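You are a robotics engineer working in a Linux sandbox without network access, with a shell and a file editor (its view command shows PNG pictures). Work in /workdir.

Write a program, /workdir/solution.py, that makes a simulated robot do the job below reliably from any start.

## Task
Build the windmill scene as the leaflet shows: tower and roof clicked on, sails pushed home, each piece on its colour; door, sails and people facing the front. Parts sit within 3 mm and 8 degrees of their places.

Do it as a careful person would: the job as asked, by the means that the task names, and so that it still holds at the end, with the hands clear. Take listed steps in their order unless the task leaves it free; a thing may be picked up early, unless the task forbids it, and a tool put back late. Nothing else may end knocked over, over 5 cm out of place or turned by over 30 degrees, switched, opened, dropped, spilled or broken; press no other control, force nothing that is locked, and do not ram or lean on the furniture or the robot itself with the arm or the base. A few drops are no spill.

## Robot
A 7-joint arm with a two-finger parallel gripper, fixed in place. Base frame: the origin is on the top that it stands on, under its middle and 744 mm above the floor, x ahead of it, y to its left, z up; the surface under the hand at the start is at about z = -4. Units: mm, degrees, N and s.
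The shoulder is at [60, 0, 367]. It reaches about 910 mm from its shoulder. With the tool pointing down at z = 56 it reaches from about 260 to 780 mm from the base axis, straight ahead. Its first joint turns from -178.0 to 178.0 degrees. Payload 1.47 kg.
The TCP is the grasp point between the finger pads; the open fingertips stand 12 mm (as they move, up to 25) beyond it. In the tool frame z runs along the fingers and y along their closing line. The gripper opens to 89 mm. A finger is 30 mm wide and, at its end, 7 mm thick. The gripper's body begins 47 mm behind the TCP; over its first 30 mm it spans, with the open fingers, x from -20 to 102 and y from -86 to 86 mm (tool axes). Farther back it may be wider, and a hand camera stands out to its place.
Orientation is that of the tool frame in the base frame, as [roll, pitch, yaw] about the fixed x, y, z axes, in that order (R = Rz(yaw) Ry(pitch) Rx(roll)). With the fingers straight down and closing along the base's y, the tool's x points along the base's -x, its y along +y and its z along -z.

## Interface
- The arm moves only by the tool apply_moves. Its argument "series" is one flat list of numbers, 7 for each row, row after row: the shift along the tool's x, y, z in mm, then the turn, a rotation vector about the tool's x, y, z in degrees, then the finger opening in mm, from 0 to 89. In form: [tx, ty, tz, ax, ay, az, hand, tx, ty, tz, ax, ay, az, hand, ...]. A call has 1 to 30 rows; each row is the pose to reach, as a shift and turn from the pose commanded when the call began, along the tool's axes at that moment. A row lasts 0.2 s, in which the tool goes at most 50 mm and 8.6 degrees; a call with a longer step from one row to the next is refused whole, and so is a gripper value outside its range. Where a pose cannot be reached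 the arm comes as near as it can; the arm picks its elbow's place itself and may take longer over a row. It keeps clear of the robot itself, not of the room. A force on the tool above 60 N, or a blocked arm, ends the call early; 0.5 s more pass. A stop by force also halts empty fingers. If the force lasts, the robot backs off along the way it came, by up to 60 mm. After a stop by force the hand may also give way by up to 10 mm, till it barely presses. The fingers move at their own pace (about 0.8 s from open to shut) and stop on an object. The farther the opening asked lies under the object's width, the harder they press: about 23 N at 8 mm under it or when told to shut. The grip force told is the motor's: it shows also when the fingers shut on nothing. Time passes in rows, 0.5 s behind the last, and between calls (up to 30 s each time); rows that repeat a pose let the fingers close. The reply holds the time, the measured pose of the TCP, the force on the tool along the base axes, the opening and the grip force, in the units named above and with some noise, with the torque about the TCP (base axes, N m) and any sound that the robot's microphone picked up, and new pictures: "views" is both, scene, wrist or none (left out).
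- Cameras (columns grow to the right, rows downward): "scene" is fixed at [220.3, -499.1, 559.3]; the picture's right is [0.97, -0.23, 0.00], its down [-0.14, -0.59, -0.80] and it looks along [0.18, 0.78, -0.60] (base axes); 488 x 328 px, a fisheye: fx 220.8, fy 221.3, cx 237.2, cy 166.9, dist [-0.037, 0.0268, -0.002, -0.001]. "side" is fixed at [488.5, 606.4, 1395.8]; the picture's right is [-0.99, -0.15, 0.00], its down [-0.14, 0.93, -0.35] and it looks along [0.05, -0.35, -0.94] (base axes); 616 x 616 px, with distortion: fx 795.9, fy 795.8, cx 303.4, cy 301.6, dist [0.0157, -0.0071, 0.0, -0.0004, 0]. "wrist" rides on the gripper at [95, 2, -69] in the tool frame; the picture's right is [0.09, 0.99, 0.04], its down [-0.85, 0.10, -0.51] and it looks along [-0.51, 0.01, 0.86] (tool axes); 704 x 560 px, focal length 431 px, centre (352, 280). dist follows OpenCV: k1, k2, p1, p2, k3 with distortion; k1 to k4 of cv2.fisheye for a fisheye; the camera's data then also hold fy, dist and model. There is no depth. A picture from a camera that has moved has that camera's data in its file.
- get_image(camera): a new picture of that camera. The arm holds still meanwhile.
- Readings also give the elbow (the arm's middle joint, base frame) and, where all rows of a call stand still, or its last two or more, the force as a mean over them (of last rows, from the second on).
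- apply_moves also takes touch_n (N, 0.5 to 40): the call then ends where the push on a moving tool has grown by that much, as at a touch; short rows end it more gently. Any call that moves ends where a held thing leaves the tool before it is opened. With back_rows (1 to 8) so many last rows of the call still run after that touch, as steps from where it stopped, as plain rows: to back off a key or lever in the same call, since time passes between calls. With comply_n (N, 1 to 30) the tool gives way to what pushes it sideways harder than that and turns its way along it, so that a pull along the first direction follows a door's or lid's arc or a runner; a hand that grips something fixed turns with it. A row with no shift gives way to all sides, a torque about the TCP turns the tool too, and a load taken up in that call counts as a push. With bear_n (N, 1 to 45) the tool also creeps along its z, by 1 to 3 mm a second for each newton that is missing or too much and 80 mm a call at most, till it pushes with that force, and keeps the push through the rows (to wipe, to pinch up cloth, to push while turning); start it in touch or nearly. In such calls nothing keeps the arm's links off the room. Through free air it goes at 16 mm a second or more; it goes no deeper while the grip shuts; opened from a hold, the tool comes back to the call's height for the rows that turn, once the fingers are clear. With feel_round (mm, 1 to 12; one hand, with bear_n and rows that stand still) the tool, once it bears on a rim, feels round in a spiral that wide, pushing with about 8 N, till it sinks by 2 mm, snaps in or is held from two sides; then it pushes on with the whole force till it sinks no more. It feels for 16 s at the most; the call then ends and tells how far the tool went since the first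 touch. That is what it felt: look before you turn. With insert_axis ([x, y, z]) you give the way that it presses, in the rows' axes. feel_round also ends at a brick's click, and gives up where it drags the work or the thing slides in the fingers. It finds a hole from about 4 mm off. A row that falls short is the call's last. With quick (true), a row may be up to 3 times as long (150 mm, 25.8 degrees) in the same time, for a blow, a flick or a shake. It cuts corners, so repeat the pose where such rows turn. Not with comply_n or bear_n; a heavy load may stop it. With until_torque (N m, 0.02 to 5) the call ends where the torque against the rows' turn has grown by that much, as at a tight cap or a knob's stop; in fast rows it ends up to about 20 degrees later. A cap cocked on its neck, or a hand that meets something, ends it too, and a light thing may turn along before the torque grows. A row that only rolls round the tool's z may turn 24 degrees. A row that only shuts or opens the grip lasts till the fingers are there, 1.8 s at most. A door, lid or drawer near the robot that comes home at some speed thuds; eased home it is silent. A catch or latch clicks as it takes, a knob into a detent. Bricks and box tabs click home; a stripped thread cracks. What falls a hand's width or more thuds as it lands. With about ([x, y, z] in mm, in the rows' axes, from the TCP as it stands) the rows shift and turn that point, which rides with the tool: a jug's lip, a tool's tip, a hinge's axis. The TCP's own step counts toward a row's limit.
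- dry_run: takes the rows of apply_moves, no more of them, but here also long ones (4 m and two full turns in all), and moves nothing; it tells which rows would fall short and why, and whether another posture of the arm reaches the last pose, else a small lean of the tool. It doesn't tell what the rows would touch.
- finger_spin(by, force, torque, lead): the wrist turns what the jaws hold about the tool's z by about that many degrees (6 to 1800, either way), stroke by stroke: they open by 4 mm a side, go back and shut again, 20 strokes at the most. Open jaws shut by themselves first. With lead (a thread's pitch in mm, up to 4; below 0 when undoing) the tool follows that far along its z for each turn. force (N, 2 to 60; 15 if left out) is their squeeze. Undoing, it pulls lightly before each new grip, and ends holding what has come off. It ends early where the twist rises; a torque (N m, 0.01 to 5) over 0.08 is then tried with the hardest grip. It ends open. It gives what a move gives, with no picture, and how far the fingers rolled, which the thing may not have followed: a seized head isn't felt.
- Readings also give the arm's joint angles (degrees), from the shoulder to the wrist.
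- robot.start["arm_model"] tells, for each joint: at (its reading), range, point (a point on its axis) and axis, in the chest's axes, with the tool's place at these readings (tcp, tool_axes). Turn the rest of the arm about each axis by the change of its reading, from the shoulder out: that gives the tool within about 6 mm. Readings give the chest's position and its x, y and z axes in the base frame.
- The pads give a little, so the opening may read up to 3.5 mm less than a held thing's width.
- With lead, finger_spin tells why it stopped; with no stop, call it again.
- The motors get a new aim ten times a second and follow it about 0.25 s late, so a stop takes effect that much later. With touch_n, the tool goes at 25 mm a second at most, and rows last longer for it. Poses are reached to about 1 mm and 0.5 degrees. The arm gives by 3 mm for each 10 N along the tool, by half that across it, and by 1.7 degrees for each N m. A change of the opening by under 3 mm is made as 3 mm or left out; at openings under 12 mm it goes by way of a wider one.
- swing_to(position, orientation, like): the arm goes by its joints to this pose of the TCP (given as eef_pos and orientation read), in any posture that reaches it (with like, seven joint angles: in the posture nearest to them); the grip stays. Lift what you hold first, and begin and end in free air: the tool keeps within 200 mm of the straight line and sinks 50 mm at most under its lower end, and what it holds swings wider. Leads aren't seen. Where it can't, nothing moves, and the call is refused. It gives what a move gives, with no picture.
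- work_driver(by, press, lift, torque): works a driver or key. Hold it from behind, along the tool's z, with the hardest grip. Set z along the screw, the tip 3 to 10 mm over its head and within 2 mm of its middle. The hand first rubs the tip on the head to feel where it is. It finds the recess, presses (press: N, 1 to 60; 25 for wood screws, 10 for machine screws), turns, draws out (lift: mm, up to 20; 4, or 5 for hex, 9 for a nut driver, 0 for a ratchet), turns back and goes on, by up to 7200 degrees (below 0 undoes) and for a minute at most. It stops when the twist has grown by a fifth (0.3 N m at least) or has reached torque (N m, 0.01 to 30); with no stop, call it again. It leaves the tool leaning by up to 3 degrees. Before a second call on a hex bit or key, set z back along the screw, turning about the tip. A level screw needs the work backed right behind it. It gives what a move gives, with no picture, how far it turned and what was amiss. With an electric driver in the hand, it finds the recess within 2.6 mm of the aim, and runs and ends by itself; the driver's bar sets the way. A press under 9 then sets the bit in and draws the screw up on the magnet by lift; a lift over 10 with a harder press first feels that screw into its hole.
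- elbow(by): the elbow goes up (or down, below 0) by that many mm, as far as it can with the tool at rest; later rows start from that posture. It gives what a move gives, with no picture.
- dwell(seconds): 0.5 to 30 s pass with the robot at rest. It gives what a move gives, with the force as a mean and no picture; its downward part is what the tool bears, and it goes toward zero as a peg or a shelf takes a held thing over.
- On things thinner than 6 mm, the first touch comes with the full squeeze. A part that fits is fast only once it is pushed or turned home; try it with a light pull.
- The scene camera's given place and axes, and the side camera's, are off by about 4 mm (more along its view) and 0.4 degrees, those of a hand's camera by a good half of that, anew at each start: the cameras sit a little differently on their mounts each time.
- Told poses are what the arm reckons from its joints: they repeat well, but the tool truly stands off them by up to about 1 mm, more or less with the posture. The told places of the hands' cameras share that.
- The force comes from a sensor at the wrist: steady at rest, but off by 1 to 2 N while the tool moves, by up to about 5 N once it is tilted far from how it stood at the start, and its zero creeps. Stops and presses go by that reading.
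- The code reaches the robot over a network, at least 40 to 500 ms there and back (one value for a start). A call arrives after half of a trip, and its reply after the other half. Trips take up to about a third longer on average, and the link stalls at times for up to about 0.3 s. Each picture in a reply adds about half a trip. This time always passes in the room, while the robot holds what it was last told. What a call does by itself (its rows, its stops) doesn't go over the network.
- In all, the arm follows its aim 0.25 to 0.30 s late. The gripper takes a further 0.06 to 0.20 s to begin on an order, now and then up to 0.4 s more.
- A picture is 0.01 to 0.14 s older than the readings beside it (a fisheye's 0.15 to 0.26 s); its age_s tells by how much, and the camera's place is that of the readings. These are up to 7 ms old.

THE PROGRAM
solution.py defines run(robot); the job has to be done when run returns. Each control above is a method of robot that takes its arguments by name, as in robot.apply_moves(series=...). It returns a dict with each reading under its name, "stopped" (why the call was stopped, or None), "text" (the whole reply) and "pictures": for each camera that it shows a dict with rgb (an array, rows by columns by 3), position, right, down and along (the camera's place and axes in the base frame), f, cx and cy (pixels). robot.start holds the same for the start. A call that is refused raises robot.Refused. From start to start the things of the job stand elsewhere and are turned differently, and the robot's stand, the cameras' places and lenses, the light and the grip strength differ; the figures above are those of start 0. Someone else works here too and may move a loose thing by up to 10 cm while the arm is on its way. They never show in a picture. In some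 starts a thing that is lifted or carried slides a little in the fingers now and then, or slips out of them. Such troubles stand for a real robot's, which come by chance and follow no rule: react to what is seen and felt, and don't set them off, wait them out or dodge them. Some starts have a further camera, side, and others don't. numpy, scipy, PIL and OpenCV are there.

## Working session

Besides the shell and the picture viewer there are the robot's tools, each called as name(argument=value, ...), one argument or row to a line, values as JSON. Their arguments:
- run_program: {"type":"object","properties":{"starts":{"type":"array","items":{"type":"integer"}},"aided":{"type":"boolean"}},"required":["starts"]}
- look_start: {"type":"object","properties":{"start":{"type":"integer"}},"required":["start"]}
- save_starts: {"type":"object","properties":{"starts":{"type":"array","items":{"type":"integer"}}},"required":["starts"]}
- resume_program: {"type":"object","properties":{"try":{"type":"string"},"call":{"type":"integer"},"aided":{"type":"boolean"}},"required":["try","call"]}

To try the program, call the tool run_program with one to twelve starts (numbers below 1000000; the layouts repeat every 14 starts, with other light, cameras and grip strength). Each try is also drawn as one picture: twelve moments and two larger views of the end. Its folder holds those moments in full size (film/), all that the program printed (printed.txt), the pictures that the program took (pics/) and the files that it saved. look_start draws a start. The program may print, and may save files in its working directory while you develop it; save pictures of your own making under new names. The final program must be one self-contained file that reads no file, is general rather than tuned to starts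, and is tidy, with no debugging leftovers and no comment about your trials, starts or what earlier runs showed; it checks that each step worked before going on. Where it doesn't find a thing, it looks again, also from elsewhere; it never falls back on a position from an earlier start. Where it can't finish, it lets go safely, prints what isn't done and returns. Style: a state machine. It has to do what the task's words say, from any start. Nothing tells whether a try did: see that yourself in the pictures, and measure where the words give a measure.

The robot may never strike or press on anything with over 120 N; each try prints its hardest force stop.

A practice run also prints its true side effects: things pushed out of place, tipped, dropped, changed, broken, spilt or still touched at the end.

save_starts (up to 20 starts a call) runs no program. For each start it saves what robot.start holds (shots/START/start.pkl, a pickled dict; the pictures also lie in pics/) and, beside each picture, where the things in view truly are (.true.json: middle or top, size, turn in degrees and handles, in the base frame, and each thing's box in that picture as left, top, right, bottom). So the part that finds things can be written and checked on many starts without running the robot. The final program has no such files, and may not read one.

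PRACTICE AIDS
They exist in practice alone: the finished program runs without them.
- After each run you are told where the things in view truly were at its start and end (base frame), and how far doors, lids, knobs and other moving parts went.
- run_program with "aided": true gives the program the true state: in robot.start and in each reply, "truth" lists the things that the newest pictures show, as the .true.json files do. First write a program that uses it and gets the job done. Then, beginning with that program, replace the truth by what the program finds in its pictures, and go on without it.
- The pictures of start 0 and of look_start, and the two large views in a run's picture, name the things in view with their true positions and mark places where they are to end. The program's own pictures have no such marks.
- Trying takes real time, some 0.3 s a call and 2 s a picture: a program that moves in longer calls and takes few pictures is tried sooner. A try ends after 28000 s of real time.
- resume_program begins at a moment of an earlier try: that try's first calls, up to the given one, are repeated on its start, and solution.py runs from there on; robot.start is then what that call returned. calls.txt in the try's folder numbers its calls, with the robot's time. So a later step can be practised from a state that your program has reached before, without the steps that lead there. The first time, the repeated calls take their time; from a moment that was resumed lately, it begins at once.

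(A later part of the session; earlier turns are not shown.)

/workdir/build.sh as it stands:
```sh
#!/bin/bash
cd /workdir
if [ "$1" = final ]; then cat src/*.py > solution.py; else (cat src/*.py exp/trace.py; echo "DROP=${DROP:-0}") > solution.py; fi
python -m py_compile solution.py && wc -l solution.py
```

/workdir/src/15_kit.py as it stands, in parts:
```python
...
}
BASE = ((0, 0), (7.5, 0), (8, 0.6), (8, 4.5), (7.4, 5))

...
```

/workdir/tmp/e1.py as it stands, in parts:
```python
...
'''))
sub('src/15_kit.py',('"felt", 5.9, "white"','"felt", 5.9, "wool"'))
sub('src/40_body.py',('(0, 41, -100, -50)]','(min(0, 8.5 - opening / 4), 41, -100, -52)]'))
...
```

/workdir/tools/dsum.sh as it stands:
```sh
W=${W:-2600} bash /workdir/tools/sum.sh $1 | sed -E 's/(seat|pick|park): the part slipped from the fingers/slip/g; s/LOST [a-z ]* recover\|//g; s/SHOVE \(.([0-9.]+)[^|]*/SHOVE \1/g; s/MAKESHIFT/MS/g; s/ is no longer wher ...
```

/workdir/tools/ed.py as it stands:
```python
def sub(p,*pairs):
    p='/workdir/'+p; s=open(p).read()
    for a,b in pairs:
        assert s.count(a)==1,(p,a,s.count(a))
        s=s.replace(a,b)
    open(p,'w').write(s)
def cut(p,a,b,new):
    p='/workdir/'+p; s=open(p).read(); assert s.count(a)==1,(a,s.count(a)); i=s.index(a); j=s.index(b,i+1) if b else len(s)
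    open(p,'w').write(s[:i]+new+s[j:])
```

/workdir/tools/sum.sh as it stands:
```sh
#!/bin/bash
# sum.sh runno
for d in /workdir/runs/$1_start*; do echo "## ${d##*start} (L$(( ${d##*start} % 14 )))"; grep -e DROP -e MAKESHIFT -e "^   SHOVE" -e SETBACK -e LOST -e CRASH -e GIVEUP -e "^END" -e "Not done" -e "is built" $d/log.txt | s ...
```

```bash
cd /workdir && python - <<'E'
import sys; sys.path.insert(0,'tools')
from ed import sub
sub('src/15_kit.py',("BASE = ((0, 0)","SAIL_EDGES = {1: (38, 12.9, 28.4), -1: (38, -1.1, 28.4)}        # points on the long edges of a sail that lies along x\nBASE = ((0, 0)"))
E
./build.sh; grep -n "== TRIM" runs/039_start51/log.txt
```

```text
2344 solution.py
249:== TRIM sails call 234 t 331 cpu 33
269:== TRIM sails call 247 t 345 cpu 35
786:== TRIM sails call 710 t 1046 cpu 74
806:== TRIM sails call 723 t 1060 cpu 75
826:== TRIM sails call 736 t 1073 cpu 76
```

resume_program(
  try="039_start115",
  call=618,
  aided=true,
)

```text
start 115: the program ran to its end; ended at 1155 s after 75 calls; force stops 0; side effects: none; picture: runs/040_start115/film.png
truly, at the start (base frame, mm): plaster hill middle [564.0, 73.0, 4.0], turned -143.0 degrees; sail cross middle [796.0, 278.0, 24.0], turned 104.0 degrees; clay cypress middle [377.0, -133.0, 51.0], turned -142.0 degrees; clay cypress middle [510.0, -290.0, 51.0], turned -100.0 degrees; brown shepherd figure middle [300.0, -256.0, 29.0], turned 165.0 degrees; red drummer figure middle [363.0, -259.0, 29.0], turned -161.0 degrees; clay well middle [425.0, -123.0, 7.0], turned -56.0 degrees; clay sack middle [509.0, -133.0, 16.0], turned -34.0 degrees; white miller figure middle [312.0, 46.0, 29.0], turned -95.0 degrees; purple lavender seller figure middle [258.0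, -168.0, 29.0], turned -92.0 degrees; blue water carrier figure middle [212.0, -5.0, 29.0], turned 57.0 degrees; mill tower middle [500.0, 270.0, 21.0], turned 16.0 degrees; mill roof middle [676.0, 380.0, 28.0], turned 82.0 degrees; leaflet middle [724.0, -136.0, 129.0], turned -139.0 degrees
truly, at the end (base frame, mm): plaster hill middle [564.0, 73.0, 4.0], turned -143.0 degrees; sail cross middle [623.0, 105.0, 150.0], turned -71.0 degrees; clay cypress middle [713.0, 118.0, 69.0], turned -156.0 degrees; clay cypress middle [478.0, -56.0, 69.0], turned 26.0 degrees; brown shepherd figure middle [579.0, 21.0, 47.0], turned -143.0 degrees; red drummer figure middle [529.0, -17.0, 47.0], turned -143.0 degrees; clay well middle [468.0, 5.0, 25.0], turned 134.0 degrees; clay sack middle [650.0, 202.0, 34.0], turned -129.0 degrees; white miller figure middle [516.0, 107.0, 47.0], turned -143.0 degrees; purple lavender seller figure middle [465.0, 68.0, 47.0], turned -144.0 degrees; blue water carrier figure middle [414.0, 31.0, 47.0], turned -143.0 degrees; mill tower middle [638.0, 83.0, 70.0], turned -143.0 degrees; mill roof middle [638.0, 83.0, 161.0], turned -144.0 degrees
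```

```bash
cd /workdir && cat > tools/trimlog.sh <<'E'
awk '/== CHECK sails/{f=1} f' /workdir/runs/$1/log.txt | grep -vE "refit|pic [0-9]|gripped" | grep -vE "(measure_seated|SITS) (left|right|drummer|shepherd|sack|well|water|lav|miller|tower|roof)" | cut -c1-170 | head -${2:-60}
E
bash tools/trimlog.sh 040_start115
```

```text
== CHECK sails call 45 t 58 cpu 15
   measure_seated sails 2 True 0.45  ERR [ 0.2  0.  -0.2] yaw -12.9 tilt 91.9/92
   SITS sails False [-1.6 -1.2  0.3] [ 1.8 -1.7  8.2]
   SITS sails True [-1.6 -1.2  0.3] [ 1.8 -1.7  8.2]
== TRIM sails call 51 t 65 cpu 17
    52 apply_moves [-0.  0.  0. -0. -0. -0.  0.] at [529.6, 121.5, 245.8] F [-0.67, 0.33, -0.46] w 0.0  
    56 apply_moves [ -0.9 -26.9  26.9   0.   -0.    0.    0. ] at [606.0, 112.2, 251.4] F [-0.8, 0.44, -0.64] w 0.0  
    57 apply_moves [ -0.5 -15.3  15.3   0.   -0.    0.    0. ] at [594.5, 102.8, 236.3] F [-0.74, 0.25, -0.41] w 0.0  
    58 apply_moves [  1.4  42.2 -42.2   0.   -0.    0.    0. ] at [627.7, 129.0, 277.7] F [-0.8, 0.3, -0.5] w 0.0  
== CHECK sails call 58 t 75 cpu 17
   measure_seated sails 2 True 0.44  ERR [-0.2 -0.3 -1.1] yaw 17.4 tilt 91.7/92
   SITS sails True [-0.2 -0.8  0.4] [ 1.7 -0.1  0.6]
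== REVIEW sails call 64 t 80 cpu 18
   measure_seated sails 4 True 0.43  ERR [-0.4 -0.7 -1.8] yaw 17.8 tilt 91.6/92
   SITS sails True [-0.2 -1.1  0.5] [1.6 0.2 0.5]
== FINISH sails call 73 t 92 cpu 21
The scene is built.
END calls [75, 26] t 94 cpu 21
```

resume_program(
  try="039_start115",
  call=696,
  aided=true,
)

```text
start 115: the program ran to its end; ended at 1316 s after 83 calls; force stops 0; side effects: none; picture: runs/041_start115/film.png
truly, at the start (base frame, mm): plaster hill middle [564.0, 73.0, 4.0], turned -143.0 degrees; sail cross middle [796.0, 278.0, 24.0], turned 104.0 degrees; clay cypress middle [377.0, -133.0, 51.0], turned -142.0 degrees; clay cypress middle [510.0, -290.0, 51.0], turned -100.0 degrees; brown shepherd figure middle [300.0, -256.0, 29.0], turned 165.0 degrees; red drummer figure middle [363.0, -259.0, 29.0], turned -161.0 degrees; clay well middle [425.0, -123.0, 7.0], turned -56.0 degrees; clay sack middle [509.0, -133.0, 16.0], turned -34.0 degrees; white miller figure middle [312.0, 46.0, 29.0], turned -95.0 degrees; purple lavender seller figure middle [258.0, -168.0, 29.0], turned -92.0 degrees; blue water carrier figure middle [212.0, -5.0, 29.0], turned 57.0 degrees; mill tower middle [500.0, 270.0, 21.0], turned 16.0 degrees; mill roof middle [676.0, 380.0, 28.0], turned 82.0 degrees; leaflet middle [724.0, -136.0, 129.0], turned -139.0 degrees
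truly, at the end (base frame, mm): plaster hill middle [564.0, 73.0, 4.0], turned -143.0 degrees; sail cross middle [623.0, 105.0, 150.0], turned -98.0 degrees; clay cypress middle [713.0, 118.0, 69.0], turned -156.0 degrees; clay cypress middle [478.0, -56.0, 69.0], turned 26.0 degrees; brown shepherd figure middle [579.0, 21.0, 47.0], turned -143.0 degrees; red drummer figure middle [529.0, -17.0, 47.0], turned -143.0 degrees; clay well middle [468.0, 5.0, 25.0], turned 134.0 degrees; clay sack middle [650.0, 202.0, 34.0], turned -129.0 degrees; white miller figure middle [516.0, 106.0, 47.0], turned -143.0 degrees; purple lavender seller figure middle [465.0, 68.0, 47.0], turned -144.0 degrees; blue water carrier figure middle [414.0, 31.0, 47.0], turned -143.0 degrees; mill tower middle [639.0, 83.0, 70.0], turned -143.0 degrees; mill roof middle [639.0, 83.0, 161.0], turned -144.0 degrees
```

resume_program(
  try="039_start51",
  call=736,
  aided=true,
)

```text
start 51: the program ran to its end; ended at 1442 s after 123 calls; force stops 0; side effects: none; picture: runs/042_start51/film.png
truly, at the start (base frame, mm): plaster hill middle [486.0, 142.0, 4.0], turned -129.0 degrees; sail cross middle [708.0, 319.0, 36.0], turned -131.0 degrees; clay cypress middle [364.0, -151.0, 48.0], turned -115.0 degrees; clay cypress middle [434.0, -291.0, 48.0], turned -123.0 degrees; brown shepherd figure middle [478.0, -103.0, 28.0], turned -54.0 degrees; red drummer figure middle [299.0, 276.0, 28.0], turned -119.0 degrees; clay well middle [210.0, 119.0, 7.0], turned 48.0 degrees; clay sack middle [336.0, 138.0, 15.0], turned 158.0 degrees; white miller figure middle [418.0, 329.0, 28.0], turned 94.0 degrees; purple lavender seller figure middle [293.0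, -44.0, 28.0], turned -81.0 degrees; blue water carrier figure middle [320.0, 214.0, 28.0], turned 130.0 degrees; mill tower middle [452.0, 429.0, 20.0], turned 175.0 degrees; mill roof middle [589.0, 353.0, 27.0], turned -34.0 degrees
truly, at the end (base frame, mm): plaster hill middle [486.0, 142.0, 4.0], turned -129.0 degrees; sail cross middle [533.0, 185.0, 144.0], turned 52.0 degrees; clay cypress middle [437.0, 1.0, 66.0], turned -91.0 degrees; clay cypress middle [614.0, 220.0, 66.0], turned -145.0 degrees; brown shepherd figure middle [513.0, 96.0, 45.0], turned -129.0 degrees; red drummer figure middle [474.0, 49.0, 45.0], turned -129.0 degrees; clay well middle [414.0, 55.0, 24.0], turned 152.0 degrees; clay sack middle [535.0, 283.0, 32.0], turned -47.0 degrees; white miller figure middle [434.0, 161.0, 45.0], turned -129.0 degrees; purple lavender seller figure middle [396.0, 114.0, 45.0], turned -128.0 degrees; blue water carrier figure middle [357.0, 66.0, 45.0], turned -128.0 degrees; mill tower middle [554.0, 169.0, 67.0], turned -129.0 degrees; mill roof middle [554.0, 169.0, 155.0], turned -128.0 degrees
```

```bash
cd /workdir && bash tools/trimlog.sh 041_start115; echo; bash tools/trimlog.sh 042_start51 90; bash tools/dsum.sh 042
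```

```text
== CHECK sails call 42 t 57 cpu 18
   measure_seated sails 2 True 0.42  ERR [-0.3 -0.7  0.4] yaw 5.6 tilt 91.8/92
   SITS sails False [-0.4 -0.7  1.3] [  1.9  -0.6 -19. ]
== PUSH sails call 48 t 64 cpu 20
    49 apply_moves [ 0. -0.  0.  0. -0. -0.  0.] at [529.3, 122.3, 245.7] F [-0.76, 0.24, -0.68] w 0.0  
    52 apply_moves [-26.1   0.8  27.6  -0.   -0.   -0.    0. ] at [577.6, 166.8, 153.8] F [-0.9, 0.03, -0.78] w 0.0  
    53 apply_moves [-11.2   0.3  11.9  -0.   -0.   -0.    0. ] at [585.4, 157.9, 154.0] F [-1.6, 0.9, -0.6] w 0.0 stopped in row 25: tou 
    54 apply_moves [ 34.2  -1.  -36.2  -0.   -0.   -0.    0. ] at [554.7, 197.5, 154.4] F [-1.0, 0.1, -0.8] w 0.0  
== CHECK sails call 54 t 73 cpu 20
   measure_seated sails 2 True 0.42  ERR [-0.4 -0.6 -0.5] yaw 5.2 tilt 91.7/92
   SITS sails False [-0.7 -0.8 -0.1] [  1.9  -1.  -18.5]
   SITS sails True [-0.7 -0.8 -0.1] [  1.9  -1.  -18.5]
== TRIM sails call 59 t 78 cpu 21
    60 apply_moves [-0.  0. -0.  0. -0. -0.  0.] at [529.4, 121.3, 247.1] F [-0.86, 0.18, -0.85] w 0.0  
    63 apply_moves [-0.8 26.9 26.9  0.   0.  -0.   0. ] at [625.1, 124.9, 246.0] F [-0.65, 0.31, -0.68] w 0.0  
    64 apply_moves [-0.7 24.6 24.6  0.   0.  -0.   0. ] at [646.1, 139.2, 222.3] F [-0.78, 0.36, -0.69] w 0.0  
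    65 apply_moves [  1.5 -51.5 -51.4   0.    0.   -0.    0. ] at [603.2, 109.5, 273.1] F [-0.8, 0.1, -0.5] w 0.0  
== CHECK sails call 65 t 88 cpu 22
   measure_seated sails 2 True 0.43  ERR [ 0.  -1.1 -0.5] yaw 42.0 tilt 92.0/92
   SITS sails True [-2.  -1.  -0.1] [ 2.  -2.8  1.7]
== REVIEW sails call 72 t 94 cpu 23
   measure_seated sails 4 True 0.43  ERR [ 0.3 -1.4 -1. ] yaw 42.7 tilt 91.5/92
   SITS sails True [-1.5 -1.  -0.2] [ 1.5 -2.1  1.5]
== FINISH sails call 81 t 106 cpu 26
The scene is built.
END calls [83, 29] t 108 cpu 26

== CHECK sails call 91 t 136 cpu 41
   measure_seated sails 2 True 0.48  ERR [-0.6  0.2 -0.4] yaw 0.4 tilt 91.9/92
   SITS sails False [-1.2 -0.5  0.4] [ 1.9 -0.2  7.8]
   SITS sails True [-1.2 -0.5  0.4] [ 1.9 -0.2  7.8]
== TRIM sails call 97 t 144 cpu 43
    98 apply_moves [ 0.  0.  0. -0. -0.  0.  0.] at [525.9, 271.1, 230.5] F [0.14, 0.1, -0.57] w 0.0  
    101 apply_moves [-26.9   0.9  26.9  -0.   -0.    0.    0. ] at [522.4, 194.5, 241.7] F [0.21, 0.07, -0.37] w 0.0  
    102 apply_moves [-14.7   0.5  14.6  -0.   -0.    0.    0. ] at [513.8, 182.7, 226.8] F [0.28, 0.2, -0.12] w 0.0  
    103 apply_moves [ 41.5  -1.4 -41.5  -0.   -0.    0.    0. ] at [538.2, 215.7, 267.8] F [0.2, -0.1, -0.3] w 0.0  
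== CHECK sails call 103 t 152 cpu 43
   measure_seated sails 2 True 0.49  ERR [ 0.2  0.  -0.3] yaw 0.5 tilt 91.9/92
   SITS sails True [-0.5 -0.4 -0.1] [ 1.8  0.7 -1.2]
== REVIEW sails call 109 t 158 cpu 44
   measure_seated sails 4 True 0.49  ERR [-1.4 -1.6 -2.5] yaw 0.5 tilt 91.7/92
   SITS sails True [ 0.5 -0.6 -0.1] [ 1.7  1.  -1.1]
== FINISH sails call 121 t 173 cpu 47
The scene is built.
END calls [123, 49] t 175 cpu 47
## 51 (L9)
The scene is built.|END calls [123, 49] t 175 cpu 47|
```

```bash
cd /workdir; awk '/== INSPECT shepherd/{f=1} /== INSPECT sack/{exit} f' runs/039_start51/log.txt | grep -vE "refit|pic [0-9]|  off " | cut -c1-200 | head -120
```

```text
== INSPECT shepherd call 361 t 480 cpu 44
    posture [  4.5   1.2 -11.2 149.8 -32.3  29.4 -25.5] [ -8.6   1.2   1.7 149.8 -32.3  29.5 -26. ]
   search shepherd 2 True [0.68, 0.68, 0.68, 0.64] [ 479.2 -102.3   30.6]  ERR [-0.4 -0.4  0.9] yaw 0.4 tilt 0.0/0
   find_front shepherd 2 q 0.68 [0. 0. 0.] [ 0.  -0.  -0.6]  ERR [-0.4 -0.4  0.9] yaw -0.2 tilt 0.0/0
== PICK shepherd call 372 t 489 cpu 45
   grip cost 8.5 pitch -30 aside -8 h 27 spin 165 [ -31.1   24.4    7.5  115.8   20.    63.3 -147.3]
   confirm_place shepherd 1 q 0.73 [-0.2 -0.1 -0. ] [-0.  0. -0.]  ERR [-0.6 -0.6  0.9] yaw -0.2 tilt 0.0/0
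    379 apply_moves [-38.2  -0.   66.3  -0.    0.   -0.   39. ] at [481.3, -107.4, 63.8] F [-0.19, 0.18, -0.43] w 39.3  
   gripped 24.1 of 27.0
== SEAT shepherd call 382 t 502 cpu 47
   measure_load shepherd 1 q 0.30 [-0.  -0.4  0.5] [-0.  -0.2 -0.6]  ERR [-1.5  0.   0.8] yaw -0.9 tilt 0.0/4
   measure_load shepherd 1 q 0.38 [ 0.8 -1.3  2.8] [-4.  -2.1 -1.2]  ERR [3.4 2.3 4.4] yaw -1.4 tilt 8.3/4
    388 apply_moves [-36.4   0.8  61.9   4.2  -7.6   0.6   0. ] at [509.4, 91.5, 99.8] F [0.07, -0.14, -1.11] w 24.1  
   measure_load shepherd 1 q 0.42 [-0.  -0.3  0.8] [-0.   0.5 -0.4]  ERR [4.5 2.6 4.7] yaw -2.4 tilt 0.5/7
   measure_load shepherd 1 q 0.45 [-1.8 -0.8 -0.8] [-0.9 -0.3 -1. ]  ERR [7.9 4.  8.1] yaw -3.3 tilt 3.2/7
    390 apply_moves [-4.3  0.9  9.6  0.2  0.5 -0.4  0. ] at [509.1, 91.0, 89.9] F [-0.16, -0.06, -0.83] w 24.1  
    391 apply_moves [-6.3  1.2 15.1  0.   0.  -0.   0. ] at [510.1, 90.9, 89.3] F [-0.3, 0.0, 0.0] w 24.1 stopped in row 3: touc 
    392 apply_moves [-6.1  1.2 14.5  0.   0.  -0.   0. ] at [509.3, 91.4, 89.6] F [0.1, -0.1, 0.3] w 24.1 stopped in row 3: touc 
    393 apply_moves [0 0 0 0 0 0 0] at [511.4, 91.5, 89.1] F [0.28, -0.15, 2.39] w 23.7   FEEL  
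   measure_load shepherd 1 q 0.48 [-0.7 -0.2  0. ] [-0.  -0.8  0.6]  ERR [4.2 2.4 1.8] yaw -2.0 tilt 0.8/7
    395 apply_moves [ 2.3 -0.4 -5.5  0.  -0.  -0.   0. ] at [511.7, 91.4, 94.6] F [0.1, 0.0, -1.2] w 23.7  
    396 apply_moves [ 2.  -1.7 -7.2 -0.  -0.9  0.   0. ] at [510.3, 91.9, 101.8] F [-0.07, 0.12, -1.05] w 23.7  
   measure_load shepherd 1 q 0.38 [0.  0.2 2.1] [-0.   1.1 -0.8]  ERR [3.8 2.6 3.6] yaw -2.3 tilt 1.1/7
   measure_load shepherd 1 q 0.44 [ 1.9 -0.5  1.8] [-1.1 -1.9  1. ]  ERR [7.5 4.1 7.2] yaw -0.5 tilt 3.0/7
    398 apply_moves [-5.   1.8 11.3  0.3  1.1 -0.7  0. ] at [510.4, 91.4, 89.4] F [-0.01, -0.08, -0.97] w 23.7  
    399 apply_moves [-5.9  1.1 14.  -0.  -0.  -0.   0. ] at [511.2, 91.2, 89.2] F [-0.1, 0.0, -0.2] w 23.7 stopped in row 4: touc 
    400 apply_moves [-5.9  1.1 13.8 -0.  -0.  -0.   0. ] at [510.0, 90.9, 89.2] F [-0.1, 0.0, 0.4] w 23.7 stopped in row 3: touc 
    401 apply_moves [0 0 0 0 0 0 0] at [509.0, 89.9, 89.2] F [0.16, 0.24, 2.16] w 23.7   FEEL  
   measure_load shepherd 1 q 0.42 [ 0.9 -0.5  0. ] [-0.  -3.5  0.4]  ERR [5.  1.9 1.2] yaw -2.4 tilt 3.4/6
   measure_load shepherd 1 q 0.52 [ 4.1 -1.   9.7] [-0.5 -1.5  0.3]  ERR [6.6 2.8 7. ] yaw -2.6 tilt 2.3/6
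    403 apply_moves [ 2.5 -0.5 -5.9  0.   0.  -0.   0. ] at [509.0, 89.3, 94.6] F [-0.1, 0.2, -1.2] w 23.7  
    404 apply_moves [ 5.7 -1.2 -6.2 -0.6 -3.4  0.8  0. ] at [511.2, 91.6, 103.4] F [-0.01, 0.11, -1.17] w 23.7  
   measure_load shepherd 1 q 0.34 [-0.  -0.1  2.8] [-0.   0.9 -0. ]  ERR [5.2 2.4 3.6] yaw -1.8 tilt 1.1/10
   measure_load shepherd 1 q 0.44 [ 2.4 -0.1  7.2] [-0.4 -2.5 -1.1]  ERR [9.6 5.6 8.9] yaw -2.9 tilt 2.4/10
    406 apply_moves [-11.8   1.4  14.5   0.7  -2.5  -0.6   0. ] at [509.0, 89.1, 89.9] F [0.64, 2.01, 6.55] w 23.7  
    407 apply_moves [-5.9  1.6 19.1 -0.  -0.  -0.   0. ] at [508.2, 88.2, 90.2] F [0.4, 0.1, -0.1] w 23.7 stopped in row 2: touc 
    408 apply_moves [-5.9  1.6 19.3 -0.  -0.  -0.   0. ] at [506.9, 87.8, 90.2] F [0.1, 0.0, -0.1] w 23.7 stopped in row 2: touc 
    409 apply_moves [0 0 0 0 0 0 0] at [506.3, 89.2, 90.5] F [0.25, 0.28, 2.21] w 23.7   FEEL 1.0]] 
   measure_load shepherd 1 q 0.35 [0.  0.1 0. ] [-0.  -2.7  0.4]  ERR [9.6 5.8 4.9] yaw -3.4 tilt 2.8/12
   measure_load shepherd 1 q 0.43 [ 7.7 -1.1  9. ] [-1.1 -0.3  0.6]  ERR [12.6  7.1 10.1] yaw -3.5 tilt 4.3/12
    411 apply_moves [ 1.8 -0.4 -5.7  0.  -0.   0.   0. ] at [506.3, 89.4, 95.4] F [-0.1, 0.0, -1.0] w 23.7  
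    412 apply_moves [ 3.1  0.4 -2.1 -0.2 -2.7  1.9  0. ] at [508.3, 90.4, 98.7] F [-0.16, 0.2, -1.16] w 23.7  
   measure_load shepherd 1 q 0.30 [-0.   0.1  1.8] [-0.   1.4  0.4]  ERR [10.4  6.1  6.4] yaw -2.6 tilt 1.7/15
   measure_load shepherd 1 q 0.38 [ 1.7 -1.   2.9] [-1.6 -0.4  3.6]  ERR [12.1  6.5  1.5] yaw 0.2 tilt 5.8/15
    414 apply_moves [ 2.2  1.1  6.8  0.9 -5.6  3.9  0. ] at [511.9, 91.9, 92.6] F [0.06, 0.01, -0.9] w 23.7  
    415 apply_moves [-2.2  1.7 15.1 -0.   0.   0.   0. ] at [512.5, 92.2, 90.0] F [0.2, 0.4, -0.2] w 23.7 stopped in row 5: touc 
    416 apply_moves [-1.8  1.4 12.5 -0.   0.   0.   0. ] at [512.7, 92.5, 89.9] F [0.2, 0.2, -0.4] w 23.7 stopped in row 3: touc 
    417 apply_moves [0 0 0 0 0 0 0] at [512.8, 92.0, 90.0] F [0.43, 0.38, 2.21] w 23.7   FEEL  
   measure_load shepherd 1 q 0.38 [-0.5  0.2  0. ] [-0.   0.   0.1]  ERR [12.2  5.4 -0.4] yaw -1.2 tilt 0.3/21
   measure_load shepherd 1 q 0.38 [ 3.2 -0.3  4.5] [ 0.1 -0.8  7.4]  ERR [10.7  4.7 -2.7] yaw 6.1 tilt 0.6/21
    419 apply_moves [ 0.9 -0.7 -5.9 -0.  -0.   0.   0. ] at [511.2, 91.4, 94.6] F [-0.2, 0.4, -1.0] w 23.7  
    420 apply_moves [-1.  -1.2 -8.1  0.2 -0.1 -2.   0. ] at [510.1, 90.8, 102.1] F [-0.28, -0.07, -1.27] w 23.7  
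   measure_load shepherd 1 q 0.29 [ 0.  -0.  -0.3] [-0.  -0.5  0.1]  ERR [10.9  6.1 -1.1] yaw -0.8 tilt 0.2/21
   measure_load shepherd 1 q 0.33 [ 4.1 -0.6  4.7] [-0.6  3.3  0.9]  ERR [18.6 10.2  8.2] yaw -0.8 tilt 3.7/21
    422 apply_moves [-1.2  2.7  9.8 -0.   0.   0.   0. ] at [511.4, 89.2, 92.3] F [-0.07, 0.18, -0.73] w 23.7  
    423 apply_moves [-2.1  1.6 14.3 -0.  -0.   0.   0. ] at [511.7, 89.2, 90.5] F [0.2, 0.5, 0.6] w 23.7 stopped in row 5: touc 
    424 apply_moves [-1.8  1.4 12.5 -0.  -0.   0.   0. ] at [512.1, 89.5, 90.4] F [0.4, 0.3, -0.2] w 23.7 stopped in row 4: touc 
    425 apply_moves [0 0 0 0 0 0 0] at [512.7, 90.2, 90.4] F [0.1, 0.46, 2.22] w 23.7   FEEL 1.0]] 
   measure_load shepherd 1 q 0.35 [ 0.1  0.6 -0. ] [ 0.  -0.7  0.2]  ERR [11.8  6.2 -0.7] yaw -0.8 tilt 0.7/20
   measure_load shepherd 1 q 0.38 [ 2.4 -0.1  3. ] [1.  0.4 6.6]  ERR [10.   5.  -4.2] yaw 5.4 tilt 2.5/20
    427 apply_moves [ 0.9 -0.7 -6.   0.   0.  -0.   0. ] at [512.5, 90.3, 94.6] F [0.1, 0.0, -0.8] w 23.7  
    428 apply_moves [ 0.6 -2.  -7.8 -0.2 -0.7  1.5  0. ] at [511.0, 91.0, 103.1] F [-0.24, 0.16, -0.7] w 23.7  
   measure_load shepherd 1 q 0.25 [-0.  -0.5  0.6] [0.  0.8 0. ]  ERR [11.6  5.6 -0.4] yaw -0.8 tilt 0.9/21
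   measure_load shepherd 1 q 0.31 [11.4 -1.7  9.8] [-0.   5.7  1.3]  ERR [20.5  9.8 10.4] yaw -0.4 tilt 2.4/21
    430 apply_moves [-1.6 -0.5 10.  -0.   0.   0.   0. ] at [510.0, 91.9, 93.1] F [-0.03, -0.14, -1.07] w 23.7  
    431 apply_moves [-2.   1.6 14.5 -0.   0.   0.   0. ] at [510.7, 92.7, 90.3] F [0.4, 0.1, 0.1] w 23.7 stopped in row 5: touc 
    432 apply_moves [-1.6  1.3 11.8 -0.   0.   0.   0. ] at [511.0, 92.2, 90.3] F [0.5, 0.1, 0.3] w 23.7 stopped in row 4: touc 
    433 apply_moves [0 0 0 0 0 0 0] at [510.9, 91.0, 90.5] F [0.25, 0.31, 2.26] w 23.7   FEEL 1.0]] 
   measure_load shepherd 1 q 0.37 [ 0.9 -0.8 -0. ] [-0.  -2.4  0. ]  ERR [12.7  5.5 -1.6] yaw -0.3 tilt 2.3/21
   measure_load shepherd 1 q 0.38 [ 5.7 -1.5  5.9] [-0.5 -3.5  4.9]  ERR [12.1  5.1 -2.6] yaw 4.8 tilt 2.6/21
    435 apply_moves [ 0.8 -0.7 -6.1 -0.  -0.   0.   0. ] at [509.4, 90.2, 94.4] F [0.0, 0.2, -1.1] w 23.7  
    436 apply_moves [ 1.9 -1.3 -7.7 -0.3 -2.4  0.1  0. ] at [510.6, 91.7, 102.5] F [-0.19, 0.04, -1.02] w 23.7  
   measure_load shepherd 1 q 0.26 [-0.   0.1  0.7] [0.  1.  0.2]  ERR [12.1  6.  -0.9] yaw -0.8 tilt 1.3/24
   measure_load shepherd 1 q 0.34 [13.8 -1.3 13.5] [0.2 1.7 5.4]  ERR [20.2 10.3  7.3] yaw 3.8 tilt 4.5/24
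    438 apply_moves [-4.3  1.2  9.3  0.  -0.  -0.   0. ] at [507.9, 89.3, 93.0] F [0.11, -0.02, -0.75] w 23.7  
    439 apply_moves [-1.3  1.5 14.  -0.  -0.   0.   0. ] at [508.2, 89.7, 90.1] F [0.0, 0.2, -0.2] w 23.7 stopped in row 5: touc 
    440 apply_moves [-1.   1.2 11.1 -0.  -0.   0.   0. ] at [507.9, 89.7, 90.1] F [0.0, 0.3, -0.1] w 23.7 stopped in row 3: touc 
    441 apply_moves [0 0 0 0 0 0 0] at [509.7, 87.3, 90.1] F [-0.04, 0.2, 2.09] w 23.7   FEEL  
   measure_load shepherd 1 q 0.27 [ 0.1  0.1 -0. ] [0.  1.1 0.2]  ERR [12.4  5.9 -1.5] yaw -0.5 tilt 1.6/24
   measure_load shepherd 1 q 0.36 [4.6 0.7 4.3] [ 2.6  0.8 -1.7]  ERR [19.3 10.6  6.6] yaw -2.8 tilt 3.5/24
    443 apply_moves [ 0.5 -0.6 -5.9  0.   0.   0.   0. ] at [509.7, 87.3, 95.6] F [0.1, 0.2, -1.5] w 23.7  
    444 apply_moves [ 4.6 -3.5 -7.3  0.1  0.4 -0.6  0. ] at [511.6, 91.9, 103.1] F [-0.08, 0.36, -0.84] w 23.7  
   measure_load shepherd 1 q 0.25 [-0.  -0.2  0.6] [0.  2.2 0.1]  ERR [12.   5.5 -0.6] yaw -0.4 tilt 2.0/23
   measure_load shepherd 1 q 0.34 [ 3.8 -0.3  3.4] [ 0.   2.2 -0.4]  ERR [19.3  9.6  6.3] yaw -1.5 tilt 4.3/23
    446 apply_moves [ 2.6  0.9 10.2 -0.   0.   0.   0. ] at [514.5, 94.4, 94.0] F [-0.08, 0.22, -0.84] w 23.7  
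    447 apply_moves [-1.5  1.7 15.8 -0.  -0.  -0.   0. ] at [515.1, 94.7, 89.6] F [0.5, 0.0, 0.3] w 23.7 stopped in row 7: touc 
    448 apply_moves [-1.1  1.3 11.4 -0.  -0.  -0.   0. ] at [514.9, 94.9, 89.7] F [0.3, 0.0, 0.0] w 23.7 stopped in row 3: touc 
    449 apply_moves [0 0 0 0 0 0 0] at [516.4, 95.8, 89.2] F [0.69, 0.29, 2.25] w 23.7   FEEL  
   measure_load shepherd 1 q 0.38 [-1.1 -0.4  0. ] [-0.   4.8  0.7]  ERR [10.9  5.4 -0.2] yaw 0.4 tilt 4.9/23
   measure_load shepherd 1 q 0.36 [ 2.7 -0.7  2.7] [-0.2 -2.1  4.8]  ERR [ 8.1  4.  -4.5] yaw 5.1 tilt 3.5/23
    451 apply_moves [ 0.6 -0.6 -5.9 -0.  -0.   0.   0. ] at [517.0, 95.8, 94.9] F [0.3, 0.5, -0.9] w 23.7  
   LOST hill seat
SETBACK seat: the shepherd does not go in
== RECOVER shepherd call 451 t 753 cpu 50
== PARK shepherd call 453 t 756 cpu 50
   measure_load shepherd 1 q 0.28 [0.  0.3 0.3] [0.  0.8 0.2]  ERR [9.8 5.3 5.8] yaw 3.7 tilt 19.8/3
   measure_load shepherd 1 q 0.56 [-0.   1.8  1.5] [ 2.8 -0.3 -4.2]  ERR [-0.4  0.3  1.7] yaw -1.2 tilt 3.5/3
   PARKED tilt 0 [ 430.  -200.    -7.9]
    459 apply_moves [-24.2   3.   43.7   0.   -0.   -0.    0. ] at [425.5, -204.2, 103.8] F [-0.36, 0.06, -0.95] w 23.7  
    460 apply_moves [-26.6   3.3  48.    0.   -0.   -0.    0. ] at [426.1, -204.5, 64.8] F [-0.3, -0.1, -0.3] w 23.7 stopped in row 24: tou 
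== SEARCH shepherd call 462 t 772 cpu 50
    posture [ 41.4  -1.6 -20.5 109.9  -0.4  71.6 150.2] [ 20.5  -1.6   0.  110.   -0.   71.6 150. ]
    posture [-16.4  -1.9 -22.8 110.2  -0.9  71.6 150.7] [-39.5  -1.6   0.  110.   -0.   71.6 150. ]
    posture [-74.5  -2.  -24.6 110.3  -0.9  71.4 150.7] [-99.5  -1.6   0.  110.   -0.   71.6 150. ]
    posture [-117.3   -1.8  -12.2  110.1   -0.1   71.6  150.1] [-129.5   -1.6    0.   110.    -0.    71.6  150. ]
== INSPECT shepherd call 492 t 800 cpu 53
   search shepherd 2 True [0.68, 0.68, 0.68, 0.68] [ 430.4 -199.3   30.3]  ERR [-0.2 -0.1  0.6] yaw 0.7 tilt 0.0/0
   find_front shepherd 2 q 0.68 [-0. -0.  0.] [0.  0.  0.3]  ERR [-0.2 -0.1  0.6] yaw 1.0 tilt 0.0/0
== PICK shepherd call 502 t 810 cpu 54
   grip cost 2.5 pitch 17 aside 4 h 27 spin 30 [-42.6  13.5   7.9 131.5  19.1  44.5  48.4]
   confirm_place shepherd 1 q 0.75 [-0.4  0.2 -0. ] [ 0.  0. -0.]  ERR [-0.6  0.2  0.6] yaw 1.0 tilt 0.0/0
    507 apply_moves [22.4 -0.  73.2  0.   0.  -0.  39. ] at [429.5, -202.2, 63.6] F [-0.04, 0.05, -0.29] w 38.7  
   gripped 24.4 of 27.0
== SEAT shepherd call 510 t 819 cpu 55
   measure_load shepherd 1 q 0.62 [-0.  -0.6 -0.2] [ 0.   0.  -0.3]  ERR [-0.7  0.1  0.8] yaw 0.6 tilt 0.3/0
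    514 apply_moves [19.9  0.2 65.9 -0.   0.  -0.2  0. ] at [514.2, 92.9, 101.7] F [0.06, -0.04, -1.24] w 24.4  
   measure_load shepherd 1 q 0.53 [-0.  0.  0.] [ 0.  -0.  -0.3]  ERR [-0.3  0.4  1.1] yaw 0.3 tilt 0.3/0
    516 apply_moves [ 3.  -0.1  9.8 -0.1 -0.  -0.4  0. ] at [514.3, 92.8, 91.9] F [0.19, 0.24, -0.82] w 24.4  
    517 apply_moves [ 4.7 -0.  15.2 -0.  -0.   0.   0. ] at [515.1, 92.8, 80.9] F [0.1, 0.0, 0.0] w 24.4 stopped in row 12: tou 
    518 apply_moves [ 0.  0. -0.  0. -0.  0.  0.] at [515.1, 92.9, 80.9] F [0.05, 0.01, -0.16] w 24.4  
```

```bash
cd /workdir && ./build.sh final && awk 'length>120' solution.py | wc -l; python -m pyflakes solution.py 2>&1 | head; grep -n -E "open\(|pickle|truth|import " solution.py; cp solution.py tmp/final_b.py
```

```text
2236 solution.py
0
python3.13: No module named pyflakes
8:from collections import Counter, namedtuple
9:from copy import copy
10:from enum import Enum, auto
11:from functools import cached_property, partial
12:from itertools import product
14:import cv2
15:import numpy as np
16:from scipy.sparse.csgraph import dijkstra
17:from scipy.spatial.transform import Rotation
```

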